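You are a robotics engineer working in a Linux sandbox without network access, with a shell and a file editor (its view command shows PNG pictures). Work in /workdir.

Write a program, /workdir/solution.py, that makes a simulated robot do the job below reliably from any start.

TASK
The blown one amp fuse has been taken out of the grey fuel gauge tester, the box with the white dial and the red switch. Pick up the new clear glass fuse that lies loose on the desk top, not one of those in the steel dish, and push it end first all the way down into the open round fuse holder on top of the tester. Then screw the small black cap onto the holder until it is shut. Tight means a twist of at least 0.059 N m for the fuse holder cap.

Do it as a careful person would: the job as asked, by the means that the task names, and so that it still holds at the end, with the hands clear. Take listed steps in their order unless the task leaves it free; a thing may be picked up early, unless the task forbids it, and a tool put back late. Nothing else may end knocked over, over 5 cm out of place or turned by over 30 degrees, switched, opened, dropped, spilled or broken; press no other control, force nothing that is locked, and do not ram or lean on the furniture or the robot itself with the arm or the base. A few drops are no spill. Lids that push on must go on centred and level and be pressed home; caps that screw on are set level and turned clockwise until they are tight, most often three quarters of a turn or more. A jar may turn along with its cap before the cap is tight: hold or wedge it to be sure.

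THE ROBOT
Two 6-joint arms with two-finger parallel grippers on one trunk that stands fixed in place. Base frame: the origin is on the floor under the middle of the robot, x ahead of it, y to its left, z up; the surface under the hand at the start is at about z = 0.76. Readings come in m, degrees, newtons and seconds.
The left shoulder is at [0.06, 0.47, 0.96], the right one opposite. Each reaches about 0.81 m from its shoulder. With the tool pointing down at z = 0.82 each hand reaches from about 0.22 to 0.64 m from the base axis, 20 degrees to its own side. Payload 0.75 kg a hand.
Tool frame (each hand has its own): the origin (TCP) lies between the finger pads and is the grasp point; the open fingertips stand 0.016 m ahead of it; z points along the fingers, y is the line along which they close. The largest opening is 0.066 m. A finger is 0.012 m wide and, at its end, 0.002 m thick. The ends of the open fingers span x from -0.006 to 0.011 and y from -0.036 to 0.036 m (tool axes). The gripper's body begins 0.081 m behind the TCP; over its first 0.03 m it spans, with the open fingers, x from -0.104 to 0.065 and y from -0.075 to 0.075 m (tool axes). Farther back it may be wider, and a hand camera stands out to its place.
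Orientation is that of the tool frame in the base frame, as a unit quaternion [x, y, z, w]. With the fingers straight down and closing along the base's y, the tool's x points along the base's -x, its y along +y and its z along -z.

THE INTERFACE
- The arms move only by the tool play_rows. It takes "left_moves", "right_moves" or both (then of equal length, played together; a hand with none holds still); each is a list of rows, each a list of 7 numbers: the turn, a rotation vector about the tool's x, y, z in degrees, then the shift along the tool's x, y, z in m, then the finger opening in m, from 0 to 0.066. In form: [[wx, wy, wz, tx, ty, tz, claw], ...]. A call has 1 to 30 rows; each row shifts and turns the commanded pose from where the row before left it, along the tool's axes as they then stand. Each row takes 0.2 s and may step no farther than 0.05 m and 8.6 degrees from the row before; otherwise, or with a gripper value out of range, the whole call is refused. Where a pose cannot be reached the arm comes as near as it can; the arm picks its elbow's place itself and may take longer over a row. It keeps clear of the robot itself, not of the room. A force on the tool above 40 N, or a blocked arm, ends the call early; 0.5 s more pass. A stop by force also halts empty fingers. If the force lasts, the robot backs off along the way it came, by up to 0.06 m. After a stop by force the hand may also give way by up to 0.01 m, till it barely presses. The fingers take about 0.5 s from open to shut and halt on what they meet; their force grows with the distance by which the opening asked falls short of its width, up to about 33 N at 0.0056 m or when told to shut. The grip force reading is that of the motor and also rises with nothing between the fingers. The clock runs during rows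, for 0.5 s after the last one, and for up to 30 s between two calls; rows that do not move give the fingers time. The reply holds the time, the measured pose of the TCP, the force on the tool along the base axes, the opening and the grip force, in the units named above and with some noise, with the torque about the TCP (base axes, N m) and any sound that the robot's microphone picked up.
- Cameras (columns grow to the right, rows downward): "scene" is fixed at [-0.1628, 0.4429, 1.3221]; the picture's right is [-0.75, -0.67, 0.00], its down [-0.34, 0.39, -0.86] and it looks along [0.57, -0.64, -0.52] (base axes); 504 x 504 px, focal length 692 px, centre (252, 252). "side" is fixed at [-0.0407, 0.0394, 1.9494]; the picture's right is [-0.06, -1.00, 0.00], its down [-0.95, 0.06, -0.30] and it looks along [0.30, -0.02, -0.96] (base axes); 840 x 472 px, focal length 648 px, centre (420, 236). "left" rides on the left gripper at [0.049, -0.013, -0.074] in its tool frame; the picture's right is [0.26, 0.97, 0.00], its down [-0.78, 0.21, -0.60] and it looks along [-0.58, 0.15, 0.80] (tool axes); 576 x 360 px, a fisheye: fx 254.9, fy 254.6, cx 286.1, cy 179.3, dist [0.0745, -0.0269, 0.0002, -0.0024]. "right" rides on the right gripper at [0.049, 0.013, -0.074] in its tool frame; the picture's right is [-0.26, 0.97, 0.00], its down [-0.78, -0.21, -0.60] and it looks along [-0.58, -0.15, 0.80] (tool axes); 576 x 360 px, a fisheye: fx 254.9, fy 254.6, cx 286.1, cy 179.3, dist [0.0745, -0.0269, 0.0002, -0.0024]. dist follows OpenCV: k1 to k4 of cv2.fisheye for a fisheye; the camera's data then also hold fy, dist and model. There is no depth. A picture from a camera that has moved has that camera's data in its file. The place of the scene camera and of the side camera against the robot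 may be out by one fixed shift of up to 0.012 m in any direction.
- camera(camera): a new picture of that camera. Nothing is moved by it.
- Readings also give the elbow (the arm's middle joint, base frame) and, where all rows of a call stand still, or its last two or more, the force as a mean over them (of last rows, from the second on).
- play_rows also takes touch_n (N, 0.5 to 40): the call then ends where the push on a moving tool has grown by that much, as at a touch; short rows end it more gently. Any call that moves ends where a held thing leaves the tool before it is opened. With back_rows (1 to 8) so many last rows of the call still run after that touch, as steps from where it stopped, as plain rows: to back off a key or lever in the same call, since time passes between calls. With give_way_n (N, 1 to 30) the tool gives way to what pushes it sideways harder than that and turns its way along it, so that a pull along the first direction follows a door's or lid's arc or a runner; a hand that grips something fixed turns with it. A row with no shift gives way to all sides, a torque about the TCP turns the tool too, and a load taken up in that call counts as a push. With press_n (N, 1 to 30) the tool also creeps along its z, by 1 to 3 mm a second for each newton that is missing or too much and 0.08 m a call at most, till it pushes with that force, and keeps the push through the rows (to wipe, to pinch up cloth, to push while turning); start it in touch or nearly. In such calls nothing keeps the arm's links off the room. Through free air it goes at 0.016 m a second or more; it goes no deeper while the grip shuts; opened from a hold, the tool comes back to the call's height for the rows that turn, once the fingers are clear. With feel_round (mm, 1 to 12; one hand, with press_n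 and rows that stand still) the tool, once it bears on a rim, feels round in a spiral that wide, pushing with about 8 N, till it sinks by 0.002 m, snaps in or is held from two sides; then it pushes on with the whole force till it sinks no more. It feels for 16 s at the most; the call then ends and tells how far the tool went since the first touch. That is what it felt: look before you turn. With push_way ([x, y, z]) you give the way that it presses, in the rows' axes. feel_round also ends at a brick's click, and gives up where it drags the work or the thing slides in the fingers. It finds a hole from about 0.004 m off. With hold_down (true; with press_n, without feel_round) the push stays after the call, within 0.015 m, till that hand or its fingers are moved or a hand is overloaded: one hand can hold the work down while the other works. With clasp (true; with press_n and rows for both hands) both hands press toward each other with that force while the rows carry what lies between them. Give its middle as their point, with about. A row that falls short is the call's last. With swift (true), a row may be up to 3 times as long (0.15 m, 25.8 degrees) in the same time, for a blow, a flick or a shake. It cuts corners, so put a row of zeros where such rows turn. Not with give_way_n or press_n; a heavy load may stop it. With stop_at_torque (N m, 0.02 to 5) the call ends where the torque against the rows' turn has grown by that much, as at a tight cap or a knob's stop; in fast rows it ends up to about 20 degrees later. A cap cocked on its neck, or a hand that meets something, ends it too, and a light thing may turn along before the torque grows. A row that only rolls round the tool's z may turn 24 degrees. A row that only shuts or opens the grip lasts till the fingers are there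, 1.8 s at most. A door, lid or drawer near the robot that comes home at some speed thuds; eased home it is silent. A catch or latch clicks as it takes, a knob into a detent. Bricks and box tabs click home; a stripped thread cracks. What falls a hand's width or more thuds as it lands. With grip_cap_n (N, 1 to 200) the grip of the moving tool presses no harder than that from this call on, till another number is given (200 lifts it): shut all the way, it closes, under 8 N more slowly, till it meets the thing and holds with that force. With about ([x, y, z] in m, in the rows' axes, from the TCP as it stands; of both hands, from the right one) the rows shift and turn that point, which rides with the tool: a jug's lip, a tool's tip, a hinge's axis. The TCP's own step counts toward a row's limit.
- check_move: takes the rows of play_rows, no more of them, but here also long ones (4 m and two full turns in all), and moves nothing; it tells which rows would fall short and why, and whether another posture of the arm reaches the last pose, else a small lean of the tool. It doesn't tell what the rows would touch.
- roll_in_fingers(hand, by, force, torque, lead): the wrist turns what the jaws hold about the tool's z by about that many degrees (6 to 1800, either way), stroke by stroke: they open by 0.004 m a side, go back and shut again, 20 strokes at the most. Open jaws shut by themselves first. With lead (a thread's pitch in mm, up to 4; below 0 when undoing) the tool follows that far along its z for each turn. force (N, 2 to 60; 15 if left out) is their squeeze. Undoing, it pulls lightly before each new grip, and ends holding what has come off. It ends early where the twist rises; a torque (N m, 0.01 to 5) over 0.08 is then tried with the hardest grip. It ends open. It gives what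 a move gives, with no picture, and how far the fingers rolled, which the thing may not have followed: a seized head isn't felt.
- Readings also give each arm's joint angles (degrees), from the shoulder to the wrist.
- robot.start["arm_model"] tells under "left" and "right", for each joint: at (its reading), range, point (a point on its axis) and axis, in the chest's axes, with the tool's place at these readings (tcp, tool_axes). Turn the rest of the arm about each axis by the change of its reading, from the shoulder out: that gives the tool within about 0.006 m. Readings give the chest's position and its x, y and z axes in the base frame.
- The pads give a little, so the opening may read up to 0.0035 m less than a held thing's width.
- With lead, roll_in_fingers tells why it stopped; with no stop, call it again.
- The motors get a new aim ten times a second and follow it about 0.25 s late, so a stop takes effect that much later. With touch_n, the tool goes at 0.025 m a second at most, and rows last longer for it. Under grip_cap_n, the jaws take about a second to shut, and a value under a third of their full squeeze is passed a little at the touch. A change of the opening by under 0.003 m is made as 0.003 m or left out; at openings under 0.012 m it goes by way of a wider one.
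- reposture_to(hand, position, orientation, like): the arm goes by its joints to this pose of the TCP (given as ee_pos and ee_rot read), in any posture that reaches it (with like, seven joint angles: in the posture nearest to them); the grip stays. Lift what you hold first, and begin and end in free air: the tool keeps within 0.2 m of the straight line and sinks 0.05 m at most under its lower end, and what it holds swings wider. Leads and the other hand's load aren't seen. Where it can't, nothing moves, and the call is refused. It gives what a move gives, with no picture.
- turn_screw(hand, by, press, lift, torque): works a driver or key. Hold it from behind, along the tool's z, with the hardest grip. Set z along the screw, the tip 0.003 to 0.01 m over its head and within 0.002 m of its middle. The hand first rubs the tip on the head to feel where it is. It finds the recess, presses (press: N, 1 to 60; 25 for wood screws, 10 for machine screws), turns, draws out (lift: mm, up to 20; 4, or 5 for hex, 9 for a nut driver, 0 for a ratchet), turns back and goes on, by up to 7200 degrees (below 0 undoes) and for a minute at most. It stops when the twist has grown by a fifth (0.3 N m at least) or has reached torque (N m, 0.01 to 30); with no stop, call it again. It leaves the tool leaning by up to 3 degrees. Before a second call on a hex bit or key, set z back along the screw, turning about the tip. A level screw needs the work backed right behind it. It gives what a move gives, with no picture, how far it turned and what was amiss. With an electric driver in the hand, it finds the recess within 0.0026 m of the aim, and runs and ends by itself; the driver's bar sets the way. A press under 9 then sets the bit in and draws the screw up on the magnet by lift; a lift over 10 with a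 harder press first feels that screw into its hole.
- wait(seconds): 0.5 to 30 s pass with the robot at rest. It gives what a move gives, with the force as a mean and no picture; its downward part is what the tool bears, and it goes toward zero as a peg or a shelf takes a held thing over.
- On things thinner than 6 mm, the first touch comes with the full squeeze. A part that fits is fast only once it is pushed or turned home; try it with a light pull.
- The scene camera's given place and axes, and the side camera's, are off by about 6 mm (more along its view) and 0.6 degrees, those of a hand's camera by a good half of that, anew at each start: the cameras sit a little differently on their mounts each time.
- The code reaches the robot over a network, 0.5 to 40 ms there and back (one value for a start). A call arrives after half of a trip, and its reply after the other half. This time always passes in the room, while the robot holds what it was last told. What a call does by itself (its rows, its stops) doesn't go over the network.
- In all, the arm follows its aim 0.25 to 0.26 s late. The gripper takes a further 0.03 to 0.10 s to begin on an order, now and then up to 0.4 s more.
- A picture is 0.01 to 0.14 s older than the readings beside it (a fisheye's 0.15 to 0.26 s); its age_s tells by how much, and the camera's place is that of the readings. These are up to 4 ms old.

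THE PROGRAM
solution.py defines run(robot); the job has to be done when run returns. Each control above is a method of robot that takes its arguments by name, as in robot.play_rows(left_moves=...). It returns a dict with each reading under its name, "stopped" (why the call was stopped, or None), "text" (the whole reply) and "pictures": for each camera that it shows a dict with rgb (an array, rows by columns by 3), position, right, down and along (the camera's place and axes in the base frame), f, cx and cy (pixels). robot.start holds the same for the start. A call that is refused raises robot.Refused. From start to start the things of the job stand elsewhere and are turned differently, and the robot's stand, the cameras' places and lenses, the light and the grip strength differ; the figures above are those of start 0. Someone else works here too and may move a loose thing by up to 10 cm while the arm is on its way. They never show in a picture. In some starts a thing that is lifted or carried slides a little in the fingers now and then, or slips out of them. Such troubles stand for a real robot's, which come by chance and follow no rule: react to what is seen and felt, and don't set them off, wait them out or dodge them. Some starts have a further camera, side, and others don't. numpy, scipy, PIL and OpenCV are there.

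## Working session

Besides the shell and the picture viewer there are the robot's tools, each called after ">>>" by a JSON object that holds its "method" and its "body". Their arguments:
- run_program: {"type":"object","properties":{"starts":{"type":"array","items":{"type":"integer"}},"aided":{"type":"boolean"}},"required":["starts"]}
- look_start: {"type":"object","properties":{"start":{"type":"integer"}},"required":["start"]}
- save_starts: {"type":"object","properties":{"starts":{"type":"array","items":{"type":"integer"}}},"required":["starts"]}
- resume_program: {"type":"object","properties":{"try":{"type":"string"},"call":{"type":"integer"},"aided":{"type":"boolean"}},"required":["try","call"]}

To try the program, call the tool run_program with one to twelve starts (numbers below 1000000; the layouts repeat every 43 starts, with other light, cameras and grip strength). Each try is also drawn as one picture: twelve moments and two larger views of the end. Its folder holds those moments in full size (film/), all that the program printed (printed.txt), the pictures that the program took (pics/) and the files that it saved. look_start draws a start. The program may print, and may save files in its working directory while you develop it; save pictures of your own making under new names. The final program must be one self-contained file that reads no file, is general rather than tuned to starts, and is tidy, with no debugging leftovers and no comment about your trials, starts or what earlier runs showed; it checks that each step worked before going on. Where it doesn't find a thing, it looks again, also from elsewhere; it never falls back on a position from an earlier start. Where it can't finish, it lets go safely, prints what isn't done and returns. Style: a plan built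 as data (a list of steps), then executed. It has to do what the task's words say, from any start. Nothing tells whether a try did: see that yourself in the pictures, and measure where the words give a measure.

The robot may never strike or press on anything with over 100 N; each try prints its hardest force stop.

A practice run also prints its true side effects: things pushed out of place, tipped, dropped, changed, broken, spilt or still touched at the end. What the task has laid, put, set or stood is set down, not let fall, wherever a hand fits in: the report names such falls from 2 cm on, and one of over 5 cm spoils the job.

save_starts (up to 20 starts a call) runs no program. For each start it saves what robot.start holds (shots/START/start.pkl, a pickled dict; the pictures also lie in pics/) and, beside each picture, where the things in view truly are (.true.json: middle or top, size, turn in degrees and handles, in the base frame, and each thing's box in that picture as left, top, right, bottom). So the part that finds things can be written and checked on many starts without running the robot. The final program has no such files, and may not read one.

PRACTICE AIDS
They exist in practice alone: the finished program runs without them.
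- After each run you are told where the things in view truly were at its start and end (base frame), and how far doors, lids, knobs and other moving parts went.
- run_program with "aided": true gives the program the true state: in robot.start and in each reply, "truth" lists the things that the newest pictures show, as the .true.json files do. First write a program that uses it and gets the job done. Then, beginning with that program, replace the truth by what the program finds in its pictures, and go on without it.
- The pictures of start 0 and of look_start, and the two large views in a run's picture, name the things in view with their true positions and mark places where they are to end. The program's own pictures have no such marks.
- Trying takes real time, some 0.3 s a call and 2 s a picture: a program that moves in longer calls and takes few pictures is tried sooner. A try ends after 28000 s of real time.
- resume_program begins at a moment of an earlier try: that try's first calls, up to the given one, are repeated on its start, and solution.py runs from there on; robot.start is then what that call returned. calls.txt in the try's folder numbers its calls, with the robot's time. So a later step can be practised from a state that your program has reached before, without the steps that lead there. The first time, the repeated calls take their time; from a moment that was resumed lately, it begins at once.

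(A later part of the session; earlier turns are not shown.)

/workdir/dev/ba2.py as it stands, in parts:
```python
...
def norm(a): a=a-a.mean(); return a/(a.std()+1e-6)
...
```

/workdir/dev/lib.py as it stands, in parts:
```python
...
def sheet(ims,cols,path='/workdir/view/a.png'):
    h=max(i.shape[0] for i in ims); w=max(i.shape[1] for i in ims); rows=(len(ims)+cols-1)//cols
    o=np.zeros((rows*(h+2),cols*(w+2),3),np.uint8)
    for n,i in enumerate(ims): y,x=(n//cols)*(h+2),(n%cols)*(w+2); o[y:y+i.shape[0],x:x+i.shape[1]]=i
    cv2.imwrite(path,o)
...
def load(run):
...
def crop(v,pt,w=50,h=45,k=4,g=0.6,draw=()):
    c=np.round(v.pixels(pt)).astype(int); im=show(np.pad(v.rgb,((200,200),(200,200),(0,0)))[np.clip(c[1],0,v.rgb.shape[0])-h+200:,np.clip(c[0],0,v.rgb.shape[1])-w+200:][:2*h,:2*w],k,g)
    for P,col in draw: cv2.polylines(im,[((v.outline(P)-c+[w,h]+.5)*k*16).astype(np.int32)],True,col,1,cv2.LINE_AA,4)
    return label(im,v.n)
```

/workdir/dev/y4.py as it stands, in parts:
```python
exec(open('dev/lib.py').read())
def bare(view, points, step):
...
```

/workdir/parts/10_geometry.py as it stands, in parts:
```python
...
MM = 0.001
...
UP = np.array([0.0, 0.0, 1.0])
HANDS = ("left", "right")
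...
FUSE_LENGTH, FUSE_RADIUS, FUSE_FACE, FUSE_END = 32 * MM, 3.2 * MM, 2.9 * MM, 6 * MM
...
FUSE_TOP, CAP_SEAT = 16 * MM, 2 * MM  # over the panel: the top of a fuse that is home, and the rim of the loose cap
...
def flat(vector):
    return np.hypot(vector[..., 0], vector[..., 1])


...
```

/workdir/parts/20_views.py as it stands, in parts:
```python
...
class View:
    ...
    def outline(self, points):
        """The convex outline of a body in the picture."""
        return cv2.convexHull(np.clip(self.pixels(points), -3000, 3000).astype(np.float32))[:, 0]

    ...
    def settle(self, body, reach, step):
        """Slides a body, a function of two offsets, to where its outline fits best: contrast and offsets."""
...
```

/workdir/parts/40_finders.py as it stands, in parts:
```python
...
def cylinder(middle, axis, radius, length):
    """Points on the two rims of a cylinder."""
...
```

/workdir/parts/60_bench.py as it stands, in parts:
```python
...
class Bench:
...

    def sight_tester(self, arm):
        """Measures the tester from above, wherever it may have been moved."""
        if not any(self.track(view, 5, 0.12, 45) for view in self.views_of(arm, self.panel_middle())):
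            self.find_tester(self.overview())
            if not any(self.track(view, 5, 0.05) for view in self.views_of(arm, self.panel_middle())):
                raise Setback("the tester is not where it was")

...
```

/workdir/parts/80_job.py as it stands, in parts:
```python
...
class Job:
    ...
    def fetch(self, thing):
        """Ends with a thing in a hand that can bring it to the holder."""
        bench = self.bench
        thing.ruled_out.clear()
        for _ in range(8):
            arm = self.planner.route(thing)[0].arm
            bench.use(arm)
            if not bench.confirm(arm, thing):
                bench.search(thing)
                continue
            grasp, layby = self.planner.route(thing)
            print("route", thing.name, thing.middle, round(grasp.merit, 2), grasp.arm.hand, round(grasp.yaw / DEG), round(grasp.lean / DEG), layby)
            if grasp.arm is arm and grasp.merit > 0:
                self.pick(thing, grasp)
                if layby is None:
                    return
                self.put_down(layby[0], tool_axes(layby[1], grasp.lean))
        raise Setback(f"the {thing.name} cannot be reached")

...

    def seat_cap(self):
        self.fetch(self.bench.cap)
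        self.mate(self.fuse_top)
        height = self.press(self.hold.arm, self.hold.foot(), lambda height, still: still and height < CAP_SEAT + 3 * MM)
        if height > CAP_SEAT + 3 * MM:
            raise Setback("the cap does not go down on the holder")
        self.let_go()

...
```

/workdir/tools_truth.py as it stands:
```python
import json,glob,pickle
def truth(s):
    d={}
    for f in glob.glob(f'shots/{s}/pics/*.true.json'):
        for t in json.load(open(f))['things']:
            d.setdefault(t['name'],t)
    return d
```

>>> {"method": "run_program", "body": {"starts": [0,1,3,4,5,6], "aided": true}}

```text
start 0: the program ran to its end; ended at 672 s after 668 calls; force stops 0; side effects: none; picture: runs/022_start0/film.png
truly, at the start (base frame, m): one amp fuse middle [0.37, -0.06, 0.763], turned -90.0 degrees; tester fuse holder top [0.288, 0.033, 0.794], turned -102.0 degrees; fuel gauge tester middle [0.327, 0.078, 0.795], turned -102.0 degrees; fuel gauge needle middle [0.327, 0.127, 0.812], turned to -0.0 degrees (shut 0.0, open 100.0); tester switch middle [0.297, 0.073, 0.814], turned to -10.0 degrees (shut -10.0, open 10.0); tester battery middle [0.378, 0.113, 0.796], turned -102.0 degrees; fuse holder cap middle [0.44, -0.08, 0.77], turned -90.0 degrees; test probe middle [0.514, 0.262, 0.768], turned 108.0 degrees; test probe middle [0.54, 0.253, 0.768], turned 104.0 degrees; smoked five amp fuse middle [0.61, -0.088, 0.767], turned -90.0 degrees; red lead plug middle [0.628, 0.27, 0.797], turned -70.0 degrees; five amp fuse middle [0.61, -0.064, 0.767], turned -85.0 degrees; fuse dish middle [0.61, -0.065, 0.77], turned -90.0 degrees; fifteen amp fuse middle [0.614, -0.076, 0.767], turned -95.0 degrees; black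 lead plug middle [0.61, 0.302, 0.797], turned -70.0 degrees; smoked one amp fuse middle [0.635, -0.07, 0.767], turned 0.0 degrees
truly, at the end (base frame, m): tester fuse holder top [0.289, 0.037, 0.794], turned -103.0 degrees; fuel gauge tester middle [0.328, 0.081, 0.795], turned -103.0 degrees; fuel gauge needle middle [0.329, 0.131, 0.812], turned to 0.0 degrees (shut 0.0, open 100.0); tester switch middle [0.298, 0.077, 0.814], turned to -10.0 degrees (shut -10.0, open 10.0); tester battery middle [0.38, 0.116, 0.796], turned -103.0 degrees; test probe middle [0.514, 0.262, 0.768], turned 108.0 degrees; fuse holder cap middle [0.289, 0.037, 0.821], turned 123.0 degrees; test probe middle [0.54, 0.253, 0.768], turned 104.0 degrees
truly, parts that move: fuel gauge needle turns from 0 (shut) to 100 (open) degrees: -0 at the start, -0 to -0 on the way, 0 at the end; tester switch turns from -10 (shut) to 10 (open) degrees: -10 at the start, -10 to -10 on the way, -10 at the end; monitor power key slides from 0 (shut) to 1 (open) mm: -0 at the start, -0 to -0 on the way, -0 at the end; multimeter dial turns from 0 (shut) to 135 (open) degrees: 0 at the start, 0 to 0 on the way, 0 at the end; soldering iron power key slides from 0 (shut) to 1 (open) mm: -0 at the start, -0 to -0 on the way, -0 at the end
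done: find the tester, the fuse and the cap
calibrated right [0.24 0.38 0.43 0.23 0.34 0.27 0.27 0.29 0.51 0.26 0.28 0.24]
route fuse [ 0.3734 -0.0656  0.7632] 1.05 right 179 0 [array([ 0.262 , -0.108 ,  0.7632]), np.float64(1.3089969389957472)]
picked [ 2.8  0.  12.8] 0.0047
in hand 0.37 [-3.6  0.8]
calibrated left [0.27 0.26 0.3  0.24 0.24 0.26 0.26 0.23 0.45 0.28 0.18 0.29]
route fuse [ 0.2664 -0.101   0.7632] 0.83 left -104 45 None
picked [-1.4 -0.  21.5] 0.0047
not tracked
in hand 0.9 [ 1.  -0.3]
landed [0. 0. 0.] [ 0.7 -1.2 -6.7]
done: put the fuse into the holder
press [24.5 23.3 20.9 18.6 16.  15.7 16.1 15.9 15.9] [5.5, -9.1, 22.1]
done: push the fuse all the way down
route cap [ 0.4431 -0.0864  0.77  ] 0.94 right 30 15 None
picked [ 2.9 -0.  12.2] 0.0153
in hand 0.7 [0.7 0.2]
fuse top 0.62 [-2.8 -3.4]
landed [0. 0. 0.] [0.9 1.4 0.2]
in hand 0.71 [ 0.1 -0.1]
fuse top 0.54 [-2.  -1.8]
landed [-0.2 -0.2  0. ] [0.5 1.2 0.3]
in hand 0.75 [0.1 0. ]
fuse top 0.7 [-2.1 -0.6]
landed [-0.2 -0.2  0. ] [0.5 0.6 0.2]
in hand 0.72 [-0.1  0. ]
fuse top 0.72 [-1.9 -0.4]
landed [-0.5 -0.5  0. ] [0.3 0.3 0.3]
in hand 0.75 [ 0.  -0.1]
fuse top 0.7 [-1.9  0.1]
landed [-0.8 -0.8  0. ] [0.3 0.5 0.4]
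in hand 0.74 [0. 0.]
fuse top 0.66 [-1.6  0.4]
landed [-0.8 -0.8  0. ] [0.6 1.5 0.4]
in hand 0.78 [0.  0.1]
fuse top 0.76 [-0.8  0.5]
landed [-0.8 -0.8  0. ] [0.2 1.2 0.1]
in hand 0.73 [0. 0.]
fuse top 0.77 [-0.5  0.4]
landed [-0.8 -0.8  0. ] [ 0.8  0.2 -0.3]
trouble, trying to set the cap on the holder: the cap does not go in
in hand 0.73 [-0.1  0.1]
route cap [ 0.4435 -0.0858  0.77  ] 0.94 right 30 15 None
picked [ 3.8  0.  12.2] 0.0151
in hand 0.72 [-0.4  0.1]
fuse top 0.66 [2.6 2.5]
landed [0. 0. 0.] [ 0.   0.5 -6.6]
press [9.4 6.5 4.3 1.6 1.5 1.5 1.5 1.4] [4.6, 10.1, 16.6]
done: set the cap on the holder
twists [-0.02  0.06  0.14 -0.01  0.02  0.08  0.04  0.02  0.03  0.04  0.05  0.01  0.02  0.02  0.02 -0.    0.02 -0.    0.02  0.03  0.02  0.04 -0.01  0.07  0.05  0.05  0.01  0.07
  0.1   0.08  0.04  0.06  0.12  0.16  0.2 ] [ 0.1 -0.6 10.4]
done: screw the cap tight
done: draw the hands back

start 1: the program ran to its end; ended at 418 s after 380 calls; force stops 0; side effects: none; picture: runs/022_start1/film.png
truly, at the start (base frame, m): one amp fuse middle [0.37, -0.06, 0.763], turned -90.0 degrees; tester fuse holder top [0.412, 0.127, 0.794], turned 52.0 degrees; fuel gauge tester middle [0.358, 0.103, 0.795], turned 52.0 degrees; fuel gauge needle middle [0.337, 0.058, 0.812], turned to -0.0 degrees (shut 0.0, open 100.0); test probe middle [0.514, 0.262, 0.768], turned 108.0 degrees; test probe middle [0.54, 0.253, 0.768], turned 104.0 degrees; tester battery middle [0.297, 0.094, 0.796], turned 52.0 degrees; tester switch middle [0.387, 0.095, 0.814], turned to -10.0 degrees (shut -10.0, open 10.0); black lead plug middle [0.61, 0.302, 0.797], turned -70.0 degrees; red lead plug middle [0.628, 0.27, 0.797], turned -70.0 degrees; fuse holder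 cap middle [0.44, -0.08, 0.77], turned -90.0 degrees; multimeter dial middle [0.663, 0.305, 0.801], turned to 0.0 degrees (shut 0.0, open 135.0); multimeter middle [0.678, 0.31, 0.78], turned -70.0 degrees; test lead middle [0.667, 0.319, 0.764]; test lead middle [0.687, 0.316, 0.766]; monitor screen middle [0.826, 0.172, 0.981], turned to 0.0 degrees (shut -4.0, open 14.0)
truly, at the end (base frame, m): one amp fuse middle [0.415, 0.125, 0.81], turned 155.0 degrees; tester fuse holder top [0.415, 0.125, 0.794], turned 50.0 degrees; fuel gauge tester middle [0.359, 0.103, 0.795], turned 50.0 degrees; fuse holder cap middle [0.415, 0.125, 0.821], turned 172.0 degrees; tester battery middle [0.298, 0.096, 0.796], turned 50.0 degrees; tester switch middle [0.389, 0.094, 0.814], turned to -10.0 degrees (shut -10.0, open 10.0); fuel gauge needle middle [0.337, 0.059, 0.812], turned to 0.0 degrees (shut 0.0, open 100.0); test probe middle [0.514, 0.262, 0.768], turned 108.0 degrees; test probe middle [0.54, 0.253, 0.768], turned 104.0 degrees
truly, parts that move: fuel gauge needle turns from 0 (shut) to 100 (open) degrees: -0 at the start, -0 to -0 on the way, 0 at the end; tester switch turns from -10 (shut) to 10 (open) degrees: -10 at the start, -10 to -10 on the way, -10 at the end; multimeter dial turns from 0 (shut) to 135 (open) degrees: 0 at the start, 0 to 0 on the way, 0 at the end; monitor screen turns from -4 (shut) to 14 (open) degrees: 0 at the start, 0 to 0 on the way, 0 at the end; monitor power key slides from 0 (shut) to 1 (open) mm: -0 at the start, -0 to -0 on the way, -0 at the end; soldering iron power key slides from 0 (shut) to 1 (open) mm: -0 at the start, -0 to -0 on the way, -0 at the end
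done: find the tester, the fuse and the cap
calibrated right [0.25 0.31 0.3  0.23 0.36 0.25 0.37 0.22 0.16 0.26 0.27 0.22]
route fuse [ 0.381  -0.0682  0.7632] 0.72 right -1 45 None
picked [-0.2 -0.  20.3] 0.0047
in hand 0.82 [0.6 0.4]
landed [0. 0. 0.] [-0.   0.1 -7. ]
done: put the fuse into the holder
calibrated left [0.32 0.16 0.43 0.26 0.61 0.29 0.17 0.21 0.25 0.34 0.29 0.24]
press [24.  22.  19.6 17.1 16.2 16.2 16.1 16.  16.1] [6.0, -7.4, 22.7]
done: push the fuse all the way down
route cap [ 0.4507 -0.089   0.77  ] 0.94 right 30 15 [array([ 0.302, -0.028,  0.77 ]), np.float64(1.0471975511965976)]
picked [ 3.   0.  12.9] 0.0156
in hand 0.64 [0.5 0.1]
route cap [ 0.3017 -0.0124  0.77  ] 0.94 left 300 15 None
picked [ 3.2 -0.  12.4] 0.0156
in hand 0.8 [-0.1  0. ]
fuse top 0.61 [ 0.9 -2.1]
landed [0. 0. 0.] [-0.1 -0.4 -7.7]
press [8.3 5.1 3.2 0.9 0.8 0.9 0.7 0.8] [-0.5, -0.2, 20.8]
done: set the cap on the holder
twists [ 0.08 -0.01  0.02  0.04  0.04  0.02  0.03  0.05  0.05  0.07  0.04  0.05  0.06  0.05  0.01 -0.02  0.05 -0.05 -0.01  0.04 -0.01  0.01 -0.01  0.01  0.06 -0.03  0.04  0.01
 -0.01  0.07 -0.    0.07  0.02  0.11  0.07  0.11  0.11  0.09  0.34] [ 1.6 -1.1 10.5]
done: screw the cap tight
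done: draw the hands back

start 3: the program ran to its end; ended at 341 s after 316 calls; force stops 0; side effects: none; picture: runs/022_start3/film.png
truly, at the start (base frame, m): one amp fuse middle [0.42, -0.11, 0.763], turned -90.0 degrees; tester fuse holder top [0.35, 0.076, 0.794], turned -163.0 degrees; fuel gauge tester middle [0.408, 0.064, 0.795], turned -163.0 degrees; tester switch middle [0.389, 0.088, 0.814], turned to -10.0 degrees (shut -10.0, open 10.0); fuel gauge needle middle [0.451, 0.088, 0.812], turned to -0.0 degrees (shut 0.0, open 100.0); fuse holder cap middle [0.49, -0.13, 0.77], turned -90.0 degrees; tester battery middle [0.463, 0.036, 0.796], turned -163.0 degrees; test probe middle [0.564, 0.212, 0.768], turned 108.0 degrees; test probe middle [0.589, 0.203, 0.768], turned 104.0 degrees; five amp fuse middle [0.66, -0.114, 0.767], turned -85.0 degrees; fuse dish middle [0.66, -0.115, 0.77], turned -90.0 degrees; smoked five amp fuse middle [0.66, -0.138, 0.767], turned -90.0 degrees; fifteen amp fuse middle [0.664, -0.126, 0.767], turned -95.0 degrees; keyboard tray middle [0.489, 0.07, 0.648], slid to 0.0 (shut 0.0, open 0.28); smoked one amp fuse middle [0.685, -0.12, 0.767], turned 0.0 degrees; black lead plug middle [0.66, 0.252, 0.797], turned -70.0 degrees
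truly, at the end (base frame, m): one amp fuse middle [0.352, 0.079, 0.81], turned -145.0 degrees; tester fuse holder top [0.351, 0.079, 0.794], turned -164.0 degrees; fuel gauge tester middle [0.409, 0.066, 0.795], turned -164.0 degrees; fuse holder cap middle [0.351, 0.079, 0.821], turned 120.0 degrees; tester switch middle [0.39, 0.09, 0.814], turned to -10.0 degrees (shut -10.0, open 10.0); fuel gauge needle middle [0.452, 0.089, 0.812], turned to 0.0 degrees (shut 0.0, open 100.0)
truly, parts that move: tester switch turns from -10 (shut) to 10 (open) degrees: -10 at the start, -10 to -10 on the way, -10 at the end; fuel gauge needle turns from 0 (shut) to 100 (open) degrees: -0 at the start, -0 to -0 on the way, 0 at the end; keyboard tray slides from 0 (shut) to 280 (open) mm: 0 at the start, 0 to 0 on the way, 0 at the end; soldering iron power key slides from 0 (shut) to 1 (open) mm: -0 at the start, -0 to -0 on the way, -0 at the end; monitor power key slides from 0 (shut) to 1 (open) mm: -0 at the start, -0 to -0 on the way, -0 at the end; multimeter dial turns from 0 (shut) to 135 (open) degrees: 0 at the start, 0 to 0 on the way, 0 at the end
done: find the tester, the fuse and the cap
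calibrated right [0.36 0.67 0.37 0.26 0.34 0.46 0.54 0.27 0.45 0.63 0.32 0.23]
route fuse [ 0.425  -0.1061  0.7632] 0.89 right 0 45 None
picked [ 0. -0. 20.] 0.0047
in hand 0.61 [0.4 0. ]
landed [0. 0. 0.] [ 0.3  0.1 -6.9]
done: put the fuse into the holder
calibrated left [0.28 0.17 0.29 0.51 0.26 0.21 0.3  0.5  0.31 0.46 0.27 0.38]
press [22.  19.4 16.3 14.8 14.8 14.9 14.9 14.9] [3.7, -5.5, 23.5]
done: push the fuse all the way down
route cap [ 0.4951 -0.1256  0.77  ] 0.78 right 90 30 None
picked [ 4.2  0.  13. ] 0.016
in hand 0.76 [ 1.5 -0.1]
fuse top 0.59 [ 0.9 -3.6]
landed [0. 0. 0.] [ 0.5  0.8 -7.2]
press [8.8 6.1 2.9 2.9 3.  3.  3. ] [-2.2, -7.4, 13.7]
done: set the cap on the holder
twists [ 0.04  0.02 -0.03  0.09 -0.   -0.01  0.11 -0.02  0.11  0.06  0.01  0.01  0.06 -0.01  0.1   0.12 -0.01  0.04  0.05  0.08  0.    0.06 -0.02  0.07  0.03  0.11  0.01  0.06
 -0.01  0.1   0.03  0.    0.03  0.08  0.03  0.14  0.11  0.22] [ 0.9 -1.7  9. ]
done: screw the cap tight
done: draw the hands back

start 4: the program ran to its end; ended at 398 s after 386 calls; force stops 0; side effects: none; picture: runs/022_start4/film.png
truly, at the start (base frame, m): one amp fuse middle [0.37, -0.11, 0.763], turned -90.0 degrees; tester fuse holder top [0.338, 0.018, 0.794], turned -101.0 degrees; fuel gauge tester middle [0.376, 0.064, 0.795], turned -101.0 degrees; fuel gauge needle middle [0.375, 0.113, 0.812], turned to -0.0 degrees (shut 0.0, open 100.0); tester switch middle [0.346, 0.058, 0.814], turned to -10.0 degrees (shut -10.0, open 10.0); tester battery middle [0.427, 0.1, 0.796], turned -101.0 degrees; test probe middle [0.514, 0.212, 0.768], turned 108.0 degrees; test probe middle [0.539, 0.203, 0.768], turned 104.0 degrees; fuse holder cap middle [0.44, -0.13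, 0.77], turned -90.0 degrees; black lead plug middle [0.61, 0.252, 0.797], turned -70.0 degrees; red lead plug middle [0.628, 0.22, 0.797], turned -70.0 degrees; multimeter dial middle [0.663, 0.255, 0.801], turned to 0.0 degrees (shut 0.0, open 135.0); multimeter middle [0.677, 0.261, 0.78], turned -70.0 degrees; test lead middle [0.666, 0.269, 0.764]; test lead middle [0.687, 0.267, 0.766]
truly, at the end (base frame, m): one amp fuse middle [0.339, 0.019, 0.81], turned -154.0 degrees; tester fuse holder top [0.338, 0.018, 0.794], turned -101.0 degrees; fuel gauge tester middle [0.376, 0.064, 0.795], turned -101.0 degrees; fuel gauge needle middle [0.375, 0.113, 0.812], turned to 0.0 degrees (shut 0.0, open 100.0); tester switch middle [0.346, 0.058, 0.814], turned to -10.0 degrees (shut -10.0, open 10.0); tester battery middle [0.427, 0.1, 0.796], turned -101.0 degrees; test probe middle [0.514, 0.212, 0.768], turned 108.0 degrees; fuse holder cap middle [0.338, 0.018, 0.821], turned 110.0 degrees; test probe middle [0.539, 0.203, 0.768], turned 104.0 degrees
truly, parts that move: fuel gauge needle turns from 0 (shut) to 100 (open) degrees: -0 at the start, -0 to -0 on the way, 0 at the end; tester switch turns from -10 (shut) to 10 (open) degrees: -10 at the start, -10 to -10 on the way, -10 at the end; multimeter dial turns from 0 (shut) to 135 (open) degrees: 0 at the start, 0 to 0 on the way, 0 at the end; monitor power key slides from 0 (shut) to 1 (open) mm: -0 at the start, -0 to -0 on the way, -0 at the end
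done: find the tester, the fuse and the cap
calibrated right [0.17 0.26 0.31 0.26 0.27 0.22 0.24 0.22 0.25 0.25 0.35 0.23]
route fuse [ 0.3702 -0.1076  0.7632] 0.78 right -1 45 None
picked [-0.5 -0.  20.6] 0.0049
in hand 0.88 [0.9 0.4]
landed [0. 0. 0.] [ 1.   1.  -6.9]
done: put the fuse into the holder
calibrated left [0.3  0.31 0.23 0.33 0.3  0.32 0.24 0.25 0.19 0.36 0.39 0.23]
press [17.9 16.7 16.2 16.2 16.2 16.3] [7.9, -14.9, 20.5]
done: push the fuse all the way down
route cap [ 0.4402 -0.1271  0.77  ] 0.93 right 30 15 None
picked [ 3.2  0.  13. ] 0.0154
in hand 0.8 [-0.2  0. ]
fuse top 0.63 [-2.9 -2.1]
landed [0. 0. 0.] [ 1.7  1.2 -1.3]
in hand 0.84 [-0.1  0. ]
fuse top 0.65 [-2.9 -1.9]
landed [0. 0. 0.] [ 0.4  0.5 -0.9]
in hand 0.77 [ 0.1 -0.1]
fuse top 0.65 [-0.2 -0.1]
landed [-0.5 -0.5  0. ] [-0.7  0.6 -7.7]
press [8.3 6.7 4.1 1.1 1.  1.  0.8 0.7] [-0.3, 3.2, 19.4]
done: set the cap on the holder
twists [-0.02 -0.05  0.06  0.02  0.03  0.06  0.06  0.04  0.06  0.07  0.05  0.03  0.06  0.06  0.03 -0.   -0.02 -0.03 -0.01  0.03 -0.   -0.01  0.02 -0.01 -0.    0.01  0.01  0.01
 -0.    0.03  0.07  0.1   0.03  0.02  0.13  0.05  0.07  0.14  0.18] [ 0.9 -0.1 10.3]
done: screw the cap tight
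done: draw the hands back

start 5: the program ran to its end; ended at 421 s after 421 calls; force stops 0; side effects: none; picture: runs/022_start5/film.png
truly, at the start (base frame, m): one amp fuse middle [0.42, -0.11, 0.763], turned -90.0 degrees; tester fuse holder top [0.437, 0.057, 0.794], turned -90.0 degrees; fuel gauge tester middle [0.466, 0.109, 0.795], turned -90.0 degrees; tester switch middle [0.437, 0.098, 0.814], turned to -10.0 degrees (shut -10.0, open 10.0); fuel gauge needle middle [0.454, 0.157, 0.812], turned to -0.0 degrees (shut 0.0, open 100.0); tester battery middle [0.508, 0.154, 0.796], turned -90.0 degrees; fuse holder cap middle [0.49, -0.13, 0.77], turned -90.0 degrees; test probe middle [0.564, 0.212, 0.768], turned 108.0 degrees; test probe middle [0.589, 0.203, 0.768], turned 104.0 degrees; black lead plug middle [0.66, 0.252, 0.797], turned -70.0 degrees; red lead plug middle [0.678, 0.22, 0.797], turned -70.0 degrees; smoked five amp fuse middle [0.66, -0.138, 0.767], turned -90.0 degrees; multimeter dial middle [0.713, 0.255, 0.801], turned to 0.0 degrees (shut 0.0, open 135.0); five amp fuse middle [0.66, -0.114, 0.767], turned -85.0 degrees; fuse dish middle [0.66, -0.115, 0.77], turned -90.0 degrees; fifteen amp fuse middle [0.664, -0.126, 0.767], turned -95.0 degrees
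truly, at the end (base frame, m): one amp fuse middle [0.44, 0.059, 0.81], turned 144.0 degrees; tester fuse holder top [0.44, 0.059, 0.794], turned -89.0 degrees; fuel gauge tester middle [0.468, 0.111, 0.795], turned -89.0 degrees; fuel gauge needle middle [0.456, 0.159, 0.812], turned to 0.0 degrees (shut 0.0, open 100.0); tester switch middle [0.439, 0.1, 0.814], turned to -10.0 degrees (shut -10.0, open 10.0); tester battery middle [0.51, 0.157, 0.796], turned -89.0 degrees; fuse holder cap middle [0.44, 0.059, 0.821], turned 137.0 degrees
truly, parts that move: tester switch turns from -10 (shut) to 10 (open) degrees: -10 at the start, -10 to -10 on the way, -10 at the end; fuel gauge needle turns from 0 (shut) to 100 (open) degrees: -0 at the start, -0 to -0 on the way, 0 at the end; multimeter dial turns from 0 (shut) to 135 (open) degrees: 0 at the start, 0 to 0 on the way, 0 at the end
done: find the tester, the fuse and the cap
calibrated right [0.22 0.21 0.27 0.21 0.22 0.19 0.23 0.22 0.29 0.21 0.19 0.25]
route fuse [ 0.426  -0.113   0.7632] 0.81 right 0 45 None
picked [-0.2 -0.  20.2] 0.0049
in hand 0.68 [1.4 0.2]
landed [0. 0. 0.] [ 0.4  0.2 -6.8]
done: put the fuse into the holder
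calibrated left [0.28 0.37 0.3  0.43 0.22 0.24 0.36 0.34 0.23 0.38 0.42 0.26]
press [26.4 23.2 22.7 20.1 18.2 16.7 16.4 16.3 16.5 16.5] [12.6, -12.8, 19.6]
done: push the fuse all the way down
route cap [ 0.4961 -0.1336  0.77  ] 0.78 right 0 30 None
picked [ 3.5  0.  13.5] 0.0159
in hand 0.57 [3.6 1.5]
fuse top 0.74 [-2.6 -4. ]
landed [0. 0. 0.] [0.7 1.7 0.4]
in hand 0.92 [ 1.3 -1.1]
fuse top 0.74 [-2.8 -4. ]
landed [ 0.  -0.2  0. ] [0.6 0.5 0.7]
in hand 0.91 [-0.1  0.1]
fuse top 0.58 [-1.  -2.8]
landed [-0.5 -0.5  0. ] [0.2 0.6 1. ]
in hand 0.9 [0.1 0. ]
fuse top 0.56 [-0.9 -2.2]
landed [-0.5 -0.8  0. ] [-0.   0.9  0.9]
in hand 0.91 [-0.5  0. ]
fuse top 0.57 [-1.  -2.1]
landed [-0.5 -1.   0. ] [ 0.8  0.4 -8.1]
press [7.9 6.  3.1 3.1 3.  2.9 3. ] [-3.0, -5.6, 13.9]
done: set the cap on the holder
twists [ 0.02  0.05  0.05  0.03  0.03  0.03  0.05  0.04  0.06  0.05  0.05  0.02  0.06 -0.01  0.05  0.02  0.03  0.05  0.02  0.05  0.1   0.07  0.05  0.08  0.08  0.01  0.05  0.06
  0.08  0.03  0.08  0.04  0.09  0.1   0.19  0.14] [ 0.9  0.  10.4]
done: screw the cap tight
done: draw the hands back

start 6: the program ran to its end; ended at 290 s after 285 calls; force stops 0; side effects: none; picture: runs/022_start6/film.png
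truly, at the start (base frame, m): one amp fuse middle [0.37, -0.11, 0.763], turned -90.0 degrees; tester fuse holder top [0.296, 0.021, 0.794], turned -112.0 degrees; fuel gauge tester middle [0.342, 0.058, 0.795], turned -112.0 degrees; fuel gauge needle middle [0.349, 0.107, 0.812], turned to -0.0 degrees (shut 0.0, open 100.0); tester switch middle [0.311, 0.058, 0.814], turned to -10.0 degrees (shut -10.0, open 10.0); tester battery middle [0.398, 0.084, 0.796], turned -112.0 degrees; fuse holder cap middle [0.44, -0.13, 0.77], turned -90.0 degrees; test probe middle [0.514, 0.212, 0.768], turned 108.0 degrees; test probe middle [0.539, 0.203, 0.768], turned 104.0 degrees; smoked five amp fuse middle [0.61, -0.138, 0.767], turned -90.0 degrees; five amp fuse middle [0.61, -0.114, 0.767], turned -85.0 degrees; fuse dish middle [0.61, -0.115, 0.77], turned -90.0 degrees; fifteen amp fuse middle [0.614, -0.126, 0.767], turned -95.0 degrees; black lead plug middle [0.61, 0.252, 0.797], turned -70.0 degrees; red lead plug middle [0.628, 0.22, 0.797], turned -70.0 degrees; smoked one amp fuse middle [0.635, -0.12, 0.767], turned 0.0 degrees
truly, at the end (base frame, m): one amp fuse middle [0.295, 0.021, 0.81], turned -99.0 degrees; tester fuse holder top [0.295, 0.021, 0.794], turned -112.0 degrees; fuel gauge tester middle [0.341, 0.058, 0.795], turned -112.0 degrees; fuel gauge needle middle [0.349, 0.107, 0.812], turned to 0.0 degrees (shut 0.0, open 100.0); tester switch middle [0.311, 0.059, 0.814], turned to -10.0 degrees (shut -10.0, open 10.0); tester battery middle [0.398, 0.084, 0.796], turned -112.0 degrees; test probe middle [0.514, 0.212, 0.768], turned 108.0 degrees; fuse holder cap middle [0.295, 0.021, 0.821], turned -70.0 degrees
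truly, parts that move: fuel gauge needle turns from 0 (shut) to 100 (open) degrees: -0 at the start, -0 to -0 on the way, 0 at the end; tester switch turns from -10 (shut) to 10 (open) degrees: -10 at the start, -10 to -10 on the way, -10 at the end; soldering iron power key slides from 0 (shut) to 1 (open) mm: -0 at the start, -0 to -0 on the way, -0 at the end; monitor power key slides from 0 (shut) to 1 (open) mm: -0 at the start, -0 to -0 on the way, -0 at the end
done: find the tester, the fuse and the cap
calibrated right [0.23 0.25 0.22 0.21 0.16 0.19 0.32 0.29 0.2  0.19 0.18 0.31]
route fuse [ 0.3734 -0.1121  0.7632] 0.61 right 1 45 None
picked [-0.2 -0.  20.3] 0.0048
in hand 0.87 [0.7 0.1]
landed [0. 0. 0.] [ 0.1  0.4 -4.7]
done: put the fuse into the holder
press [29.9 28.3 26.8 25.8 24.7 22.5 22.1 20.6 19.1 17.6 16.3 16.  16.1 16.1 16.2] [7.4, 14.4, 18.7]
done: push the fuse all the way down
route cap [ 0.4437 -0.1326  0.77  ] 1.02 right 0 0 None
picked [ 3.5  0.  13. ] 0.0159
in hand 0.88 [0.6 0. ]
fuse top 0.99 [-0.9 -0.5]
landed [0. 0. 0.] [-0.4 -1.5 -7.4]
press [8.6 6.7 3.9 2.2 2.3 2.2 2.1 2. ] [-5.5, -12.8, 15.8]
done: set the cap on the holder
twists [ 0.06  0.04  0.06  0.04  0.04  0.05  0.02  0.01  0.04 -0.02  0.02  0.1   0.03  0.02  0.01  0.01  0.03  0.05  0.   -0.   -0.01  0.02 -0.02  0.02  0.05  0.05  0.02  0.09
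  0.07  0.04  0.09  0.09  0.08  0.12  0.15  0.16] [0.1 0.6 9.8]
done: screw the cap tight
done: draw the hands back
```

```bash
cd /workdir && cat > dev/z1.py <<'EOF'
exec(open('dev/lib.py').read())
import os
ims=[]
for run in sys.argv[1:]:
    D,V,A=load(run); L={e['n']:e for e in D['log']}
    for v in V:
        if 'mate' in v.who and 'seat_cap' in v.who and v.cam in HANDS and 'sight_tester' not in v.who:
            ex=L[v.n+1]['extra']; h=ex['holder']; top=h+FUSE_TOP*UP
            c,off=v.settle(lambda x: cylinder(top+np.r_[x,0],UP,FUSE_FACE,0),3.5*MM,.5*MM)
            im=crop(v,h+0.012*UP,26,26,5,0.6,[(cylinder(top+np.r_[off,0],UP,FUSE_FACE,0),(0,0,255)),(cylinder(h,UP,4.2*MM,0),(0,255,0))])
            f=v.truth.get('one amp fuse'); t=v.truth.get('tester fuse holder')
            cv2.putText(im,f'{run[4:]} {c:.2f} {off/MM}',(2,250),0,0.4,(0,255,255),1)
            ims.append(im)
sheet(ims[:20],5)
EOF
python3 dev/z1.py 022_start0 022_start4 022_start5 022_start3 022_start6
```

```text
(no output)
```

View /workdir/view/a.png

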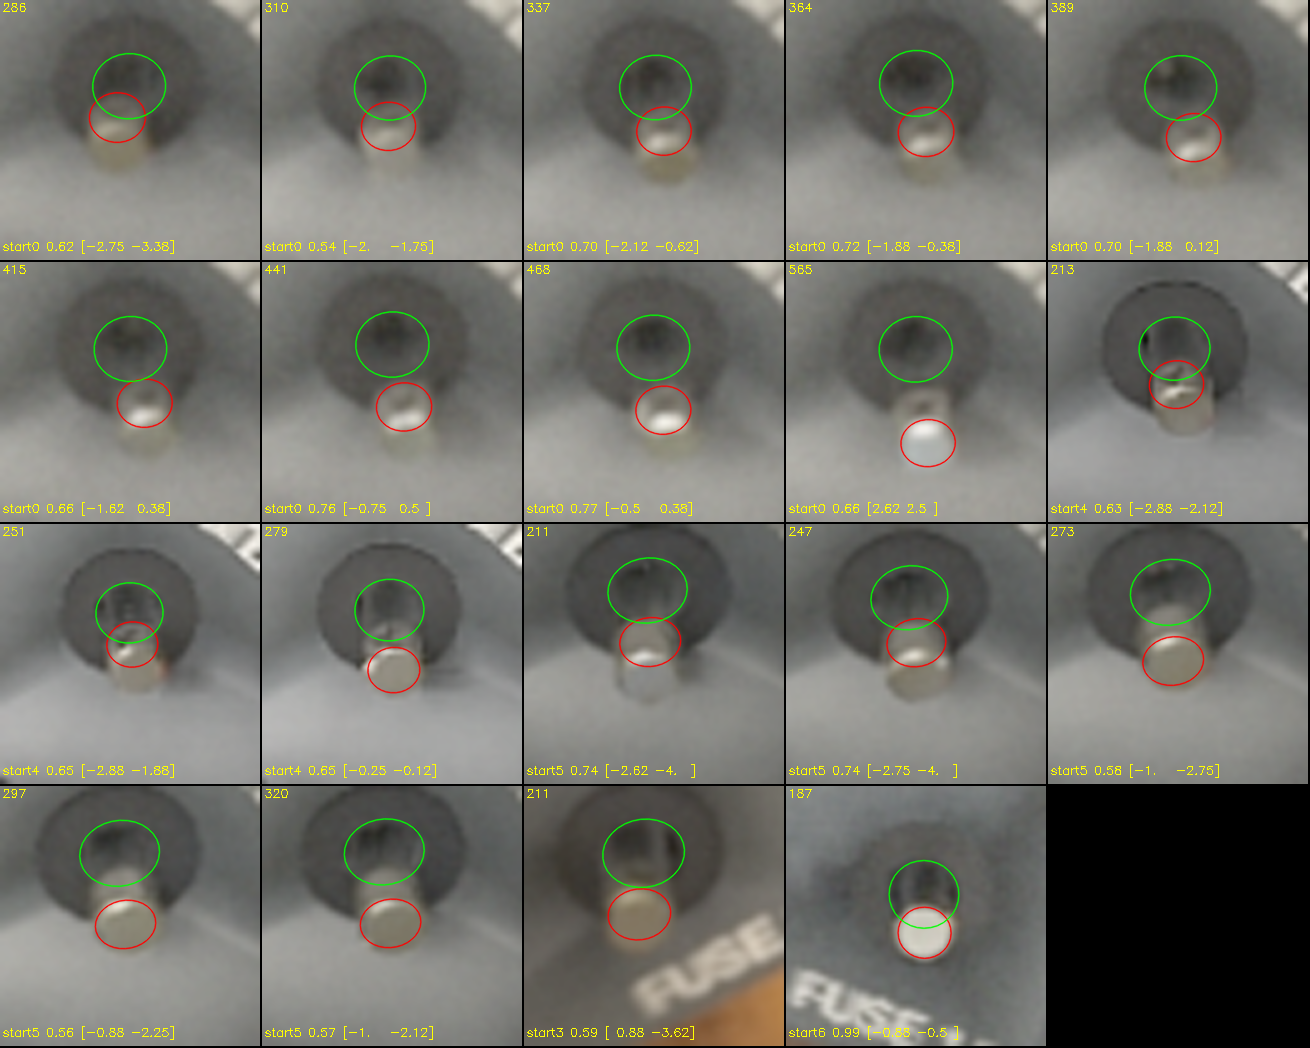

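```bash
cd /workdir && cat > dev/z2.py <<'EOF'
exec(open('dev/lib.py').read())
def flatness(v,points,k=2.0,s0=0.08):
    ring=v.outline(points); ring=np.r_[ring,ring[:1]]
    run=np.r_[0,np.cumsum(flat(np.diff(ring,axis=0)))]
    ring=np.stack([np.interp(np.linspace(0,run[-1],60,endpoint=False),run,c) for c in ring.T],-1)
    along=np.roll(ring,1,0)-np.roll(ring,-1,0); across=along[:,::-1]*[1,-1]/flat(along)[:,None]
    c=ring.mean(0); across*=np.sign(((ring-c)*across).sum())
    inner=ring-1.3*across
    where=np.array([ring+1.0*across,inner,c+0.7*(inner-c),c+0.35*(inner-c)],np.float32)
    s=np.log(cv2.remap(v.rgb,where,None,cv2.INTER_LINEAR)+12)
    mu=s[1:].mean((0,1)); sig=np.sqrt(((s[1:]-mu)**2).sum(-1).mean())
    return np.tanh(np.linalg.norm(s[0]-mu,axis=-1)/(k*sig+s0)).mean()
ims=[]
for run in sys.argv[1:]:
    D,V,A=load(run); L={e['n']:e for e in D['log']}
    for v in V:
        if 'mate' in v.who and 'seat_cap' in v.who and v.cam in HANDS and 'sight_tester' not in v.who:
            ex=L[v.n+1]['extra']; h=ex['holder']; top=h+FUSE_TOP*UP
            v.contrast=lambda p: flatness(v,p)
            c,off=v.settle(lambda x: cylinder(top+np.r_[x,0],UP,FUSE_FACE,0),4.5*MM,.5*MM)
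            im=crop(v,h+0.012*UP,21,21,5,0.6,[(cylinder(top+np.r_[off,0],UP,FUSE_FACE,0),(0,0,255))])
            cv2.putText(im,f'{run[4:]} {c:.2f} {(off/MM).round(1)}',(2,200),0,0.4,(0,255,255),1)
            ims.append(im)
sheet(ims[:24],6)
EOF
python3 dev/z2.py 022_start0 022_start4 022_start5 022_start3 022_start6 022_start1 021
```

```text
(no output)
```

View /workdir/view/a.png

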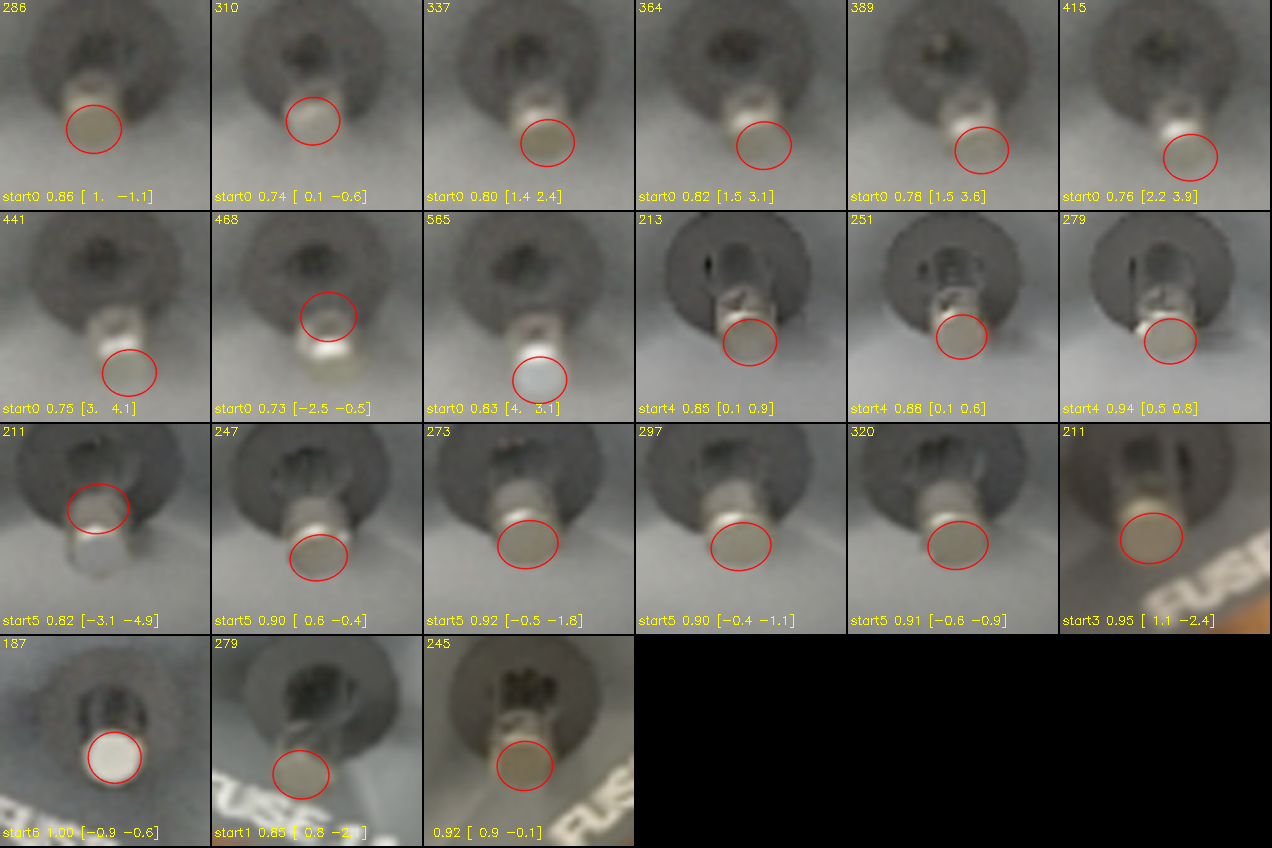

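```bash
cd /workdir && cat > dev/z3.py <<'EOF'
exec(open('dev/lib.py').read())
ims=[]
for run in sys.argv[1:]:
    D,V,A=load(run); k=0
    for v in V:
        if ('mate' in v.who or 'put_down' in v.who) and v.cam in HANDS and 'sight_tester' not in v.who:
            p,ax=v.tool; name='fuse holder cap' if v.opening>0.01 else 'one amp fuse'
            t=v.truth.get(name); h=v.truth.get('tester fuse holder')
            im=crop(v,p+ax@[0.008,0,0.012],52,52,2,0.5)
            cv2.putText(im,f'{run[4:]}',(2,200),0,0.4,(0,255,255),1)
            k+=1
            if k<=5: ims.append(im)
sheet(ims[:30],6)
EOF
python3 dev/z3.py 022_start0 022_start4 022_start5 022_start3 022_start6 022_start1 021; python3 - <<'EOF'
exec(open('/workdir/dev/lib.py').read())
D,V,A=load('022_start5')
for e in D['log']:
    if 165<e['n']<215:
        r=e['rep']; t={x['name']:x for x in r.get('truth',[])}.get('fuse holder cap')
        print(e['n'],e['call'],e['who'][1:5],r.get('right_opening'),r.get('right_grip_force'),r.get('right_ee_pos'),t and (t.get('centre'),t.get('yaw')) if e['call']=='camera' else '')
EOF
```

```text
166 play_rows ['follow', 'shift', 'lower', 'come_down'] 0.0206 0.0 [0.2483, -0.3588, 1.0791] 
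167 play_rows ['follow', 'shift', 'press', 'push_fuse'] 0.0206 0.1 [0.2483, -0.3588, 1.0791] 
168 play_rows ['follow', 'shift', 'press', 'push_fuse'] 0.0206 0.1 [0.2483, -0.3588, 1.0791] 
169 play_rows ['follow', 'shift', 'press', 'push_fuse'] 0.0206 0.2 [0.2483, -0.3588, 1.0791] 
170 play_rows ['follow', 'shift', 'press', 'push_fuse'] 0.0206 0.0 [0.2483, -0.3588, 1.0792] 
171 play_rows ['follow', 'shift', 'press', 'push_fuse'] 0.0206 0.1 [0.2483, -0.3588, 1.0792] 
172 play_rows ['follow', 'shift', 'press', 'push_fuse'] 0.0206 0.1 [0.2483, -0.3588, 1.0792] 
173 play_rows ['follow', 'shift', 'press', 'push_fuse'] 0.0206 0.0 [0.2483, -0.3588, 1.0792] 
174 play_rows ['follow', 'shift', 'press', 'push_fuse'] 0.0206 0.1 [0.2483, -0.3588, 1.0792] 
175 play_rows ['follow', 'shift', 'press', 'push_fuse'] 0.0206 0.1 [0.2483, -0.3588, 1.0792] 
176 play_rows ['follow', 'glide', 'lift', 'withdraw'] 0.0206 0.0 [0.2483, -0.3588, 1.0792] 
177 play_rows ['follow', 'glide', 'lift', 'withdraw'] 0.0206 0.1 [0.2483, -0.3588, 1.0792] 
178 play_rows ['follow', 'glide', 'lift', 'withdraw'] 0.0206 0.0 [0.2483, -0.3588, 1.0793] 
179 play_rows ['follow', 'glide', 'withdraw', 'push_fuse'] 0.0206 0.1 [0.2482, -0.3588, 1.0793] 
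180 play_rows ['follow', 'sweep', 'travel', 'park'] 0.0206 0.0 [0.2482, -0.3588, 1.0793] 
181 play_rows ['follow', 'sweep', 'travel', 'views_of'] 0.0206 0.0 [0.4187, 0.0659, 0.8856] 
182 wait ['views_of', '<genexpr>', 'sight_tester', 'use'] 0.0206 0.0 [0.4185, 0.0661, 0.8847] 
183 camera ['views_of', '<genexpr>', 'sight_tester', 'use'] None None None ([0.49, -0.13, 0.77], -90.0)
184 play_rows ['follow', 'sweep', 'travel', 'views_of'] 0.0206 0.1 [0.4457, -0.1704, 0.8742] 
185 wait ['views_of', 'confirm', 'fetch', 'seat_cap'] 0.0206 0.1 [0.4453, -0.1716, 0.8739] 
186 camera ['views_of', 'confirm', 'fetch', 'seat_cap'] None None None ([0.49, -0.13, 0.77], -90.0)
187 play_rows ['follow', 'sweep', 'travel', 'approach'] 0.0307 0.1 [0.4878, -0.1365, 0.8897] 
188 play_rows ['follow', 'glide', 'approach', 'pick'] 0.0307 0.1 [0.4942, -0.1331, 0.8281] 
189 play_rows ['follow', 'glide', 'lower', 'pick'] 0.0307 0.1 [0.4913, -0.136, 0.8166] 
190 play_rows ['follow', 'shift', 'lower', 'pick'] 0.0307 0.0 [0.4909, -0.1355, 0.8118] 
191 play_rows ['follow', 'shift', 'lower', 'pick'] 0.0307 0.0 [0.4907, -0.1358, 0.8078] 
192 play_rows ['follow', 'shift', 'lower', 'pick'] 0.0307 0.0 [0.4907, -0.1356, 0.8047] 
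193 play_rows ['follow', 'shift', 'lower', 'pick'] 0.0307 0.0 [0.4908, -0.1357, 0.8024] 
194 play_rows ['follow', 'shift', 'lower', 'pick'] 0.0307 0.0 [0.4908, -0.1356, 0.7999] 
195 play_rows ['follow', 'shift', 'lower', 'pick'] 0.0307 0.1 [0.4902, -0.1363, 0.7968] 
196 play_rows ['follow', 'shift', 'lower', 'pick'] 0.0307 0.0 [0.4902, -0.1362, 0.7953] 
197 play_rows ['follow', 'shift', 'lower', 'pick'] 0.0307 0.1 [0.49, -0.1375, 0.7922] 
198 play_rows ['follow', 'shift', 'lower', 'pick'] 0.0307 0.1 [0.4902, -0.1374, 0.791] 
199 play_rows ['follow', 'shift', 'lower', 'pick'] 0.0307 0.2 [0.4899, -0.1381, 0.7882] 
200 play_rows ['follow', 'shift', 'lower', 'pick'] 0.0307 0.0 [0.4891, -0.1385, 0.785] 
201 play_rows ['follow', 'shift', 'lower', 'pick'] 0.0307 0.1 [0.4893, -0.1384, 0.7837] 
202 play_rows ['follow', 'shift', 'lower', 'pick'] 0.0307 0.2 [0.49, -0.1376, 0.7828] 
203 play_rows ['grip', 'pick', 'fetch', 'seat_cap'] 0.0159 33.1 [0.4906, -0.1367, 0.7829] 
204 play_rows ['follow', 'glide', 'lift', 'withdraw'] 0.0159 32.8 [0.4909, -0.1375, 0.7891] 
205 play_rows ['follow', 'glide', 'lift', 'withdraw'] 0.0159 33.1 [0.4908, -0.1374, 0.7993] 
206 play_rows ['follow', 'glide', 'lift', 'withdraw'] 0.0159 33.3 [0.4903, -0.1379, 0.809] 
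207 play_rows ['follow', 'glide', 'withdraw', 'pick'] 0.0168 0.1 [0.4894, -0.1371, 0.8981] 
208 play_rows ['follow', 'sweep', 'travel', 'approach'] 0.0157 33.3 [0.4369, 0.0477, 0.9011] 
209 play_rows ['follow', 'glide', 'approach', 'mate'] 0.0157 33.2 [0.4362, 0.0517, 0.8889] 
210 wait ['mate', 'seat_cap', 'run', 'run'] 0.0157 33.1 [0.4364, 0.0522, 0.8887] 
211 camera ['mate', 'seat_cap', 'run', 'run'] None None None ([0.436, 0.059, 0.876], -60.0)
212 play_rows ['follow', 'glide', 'mate', 'seat_cap'] 0.0157 32.5 [0.4378, 0.0491, 0.8762] 
213 play_rows ['follow', 'glide', 'lower', 'mate'] 0.0157 32.9 [0.438, 0.0457, 0.869] 
214 play_rows ['follow', 'shift', 'lower', 'mate'] 0.0157 32.5 [0.4377, 0.0448, 0.8671] 
```

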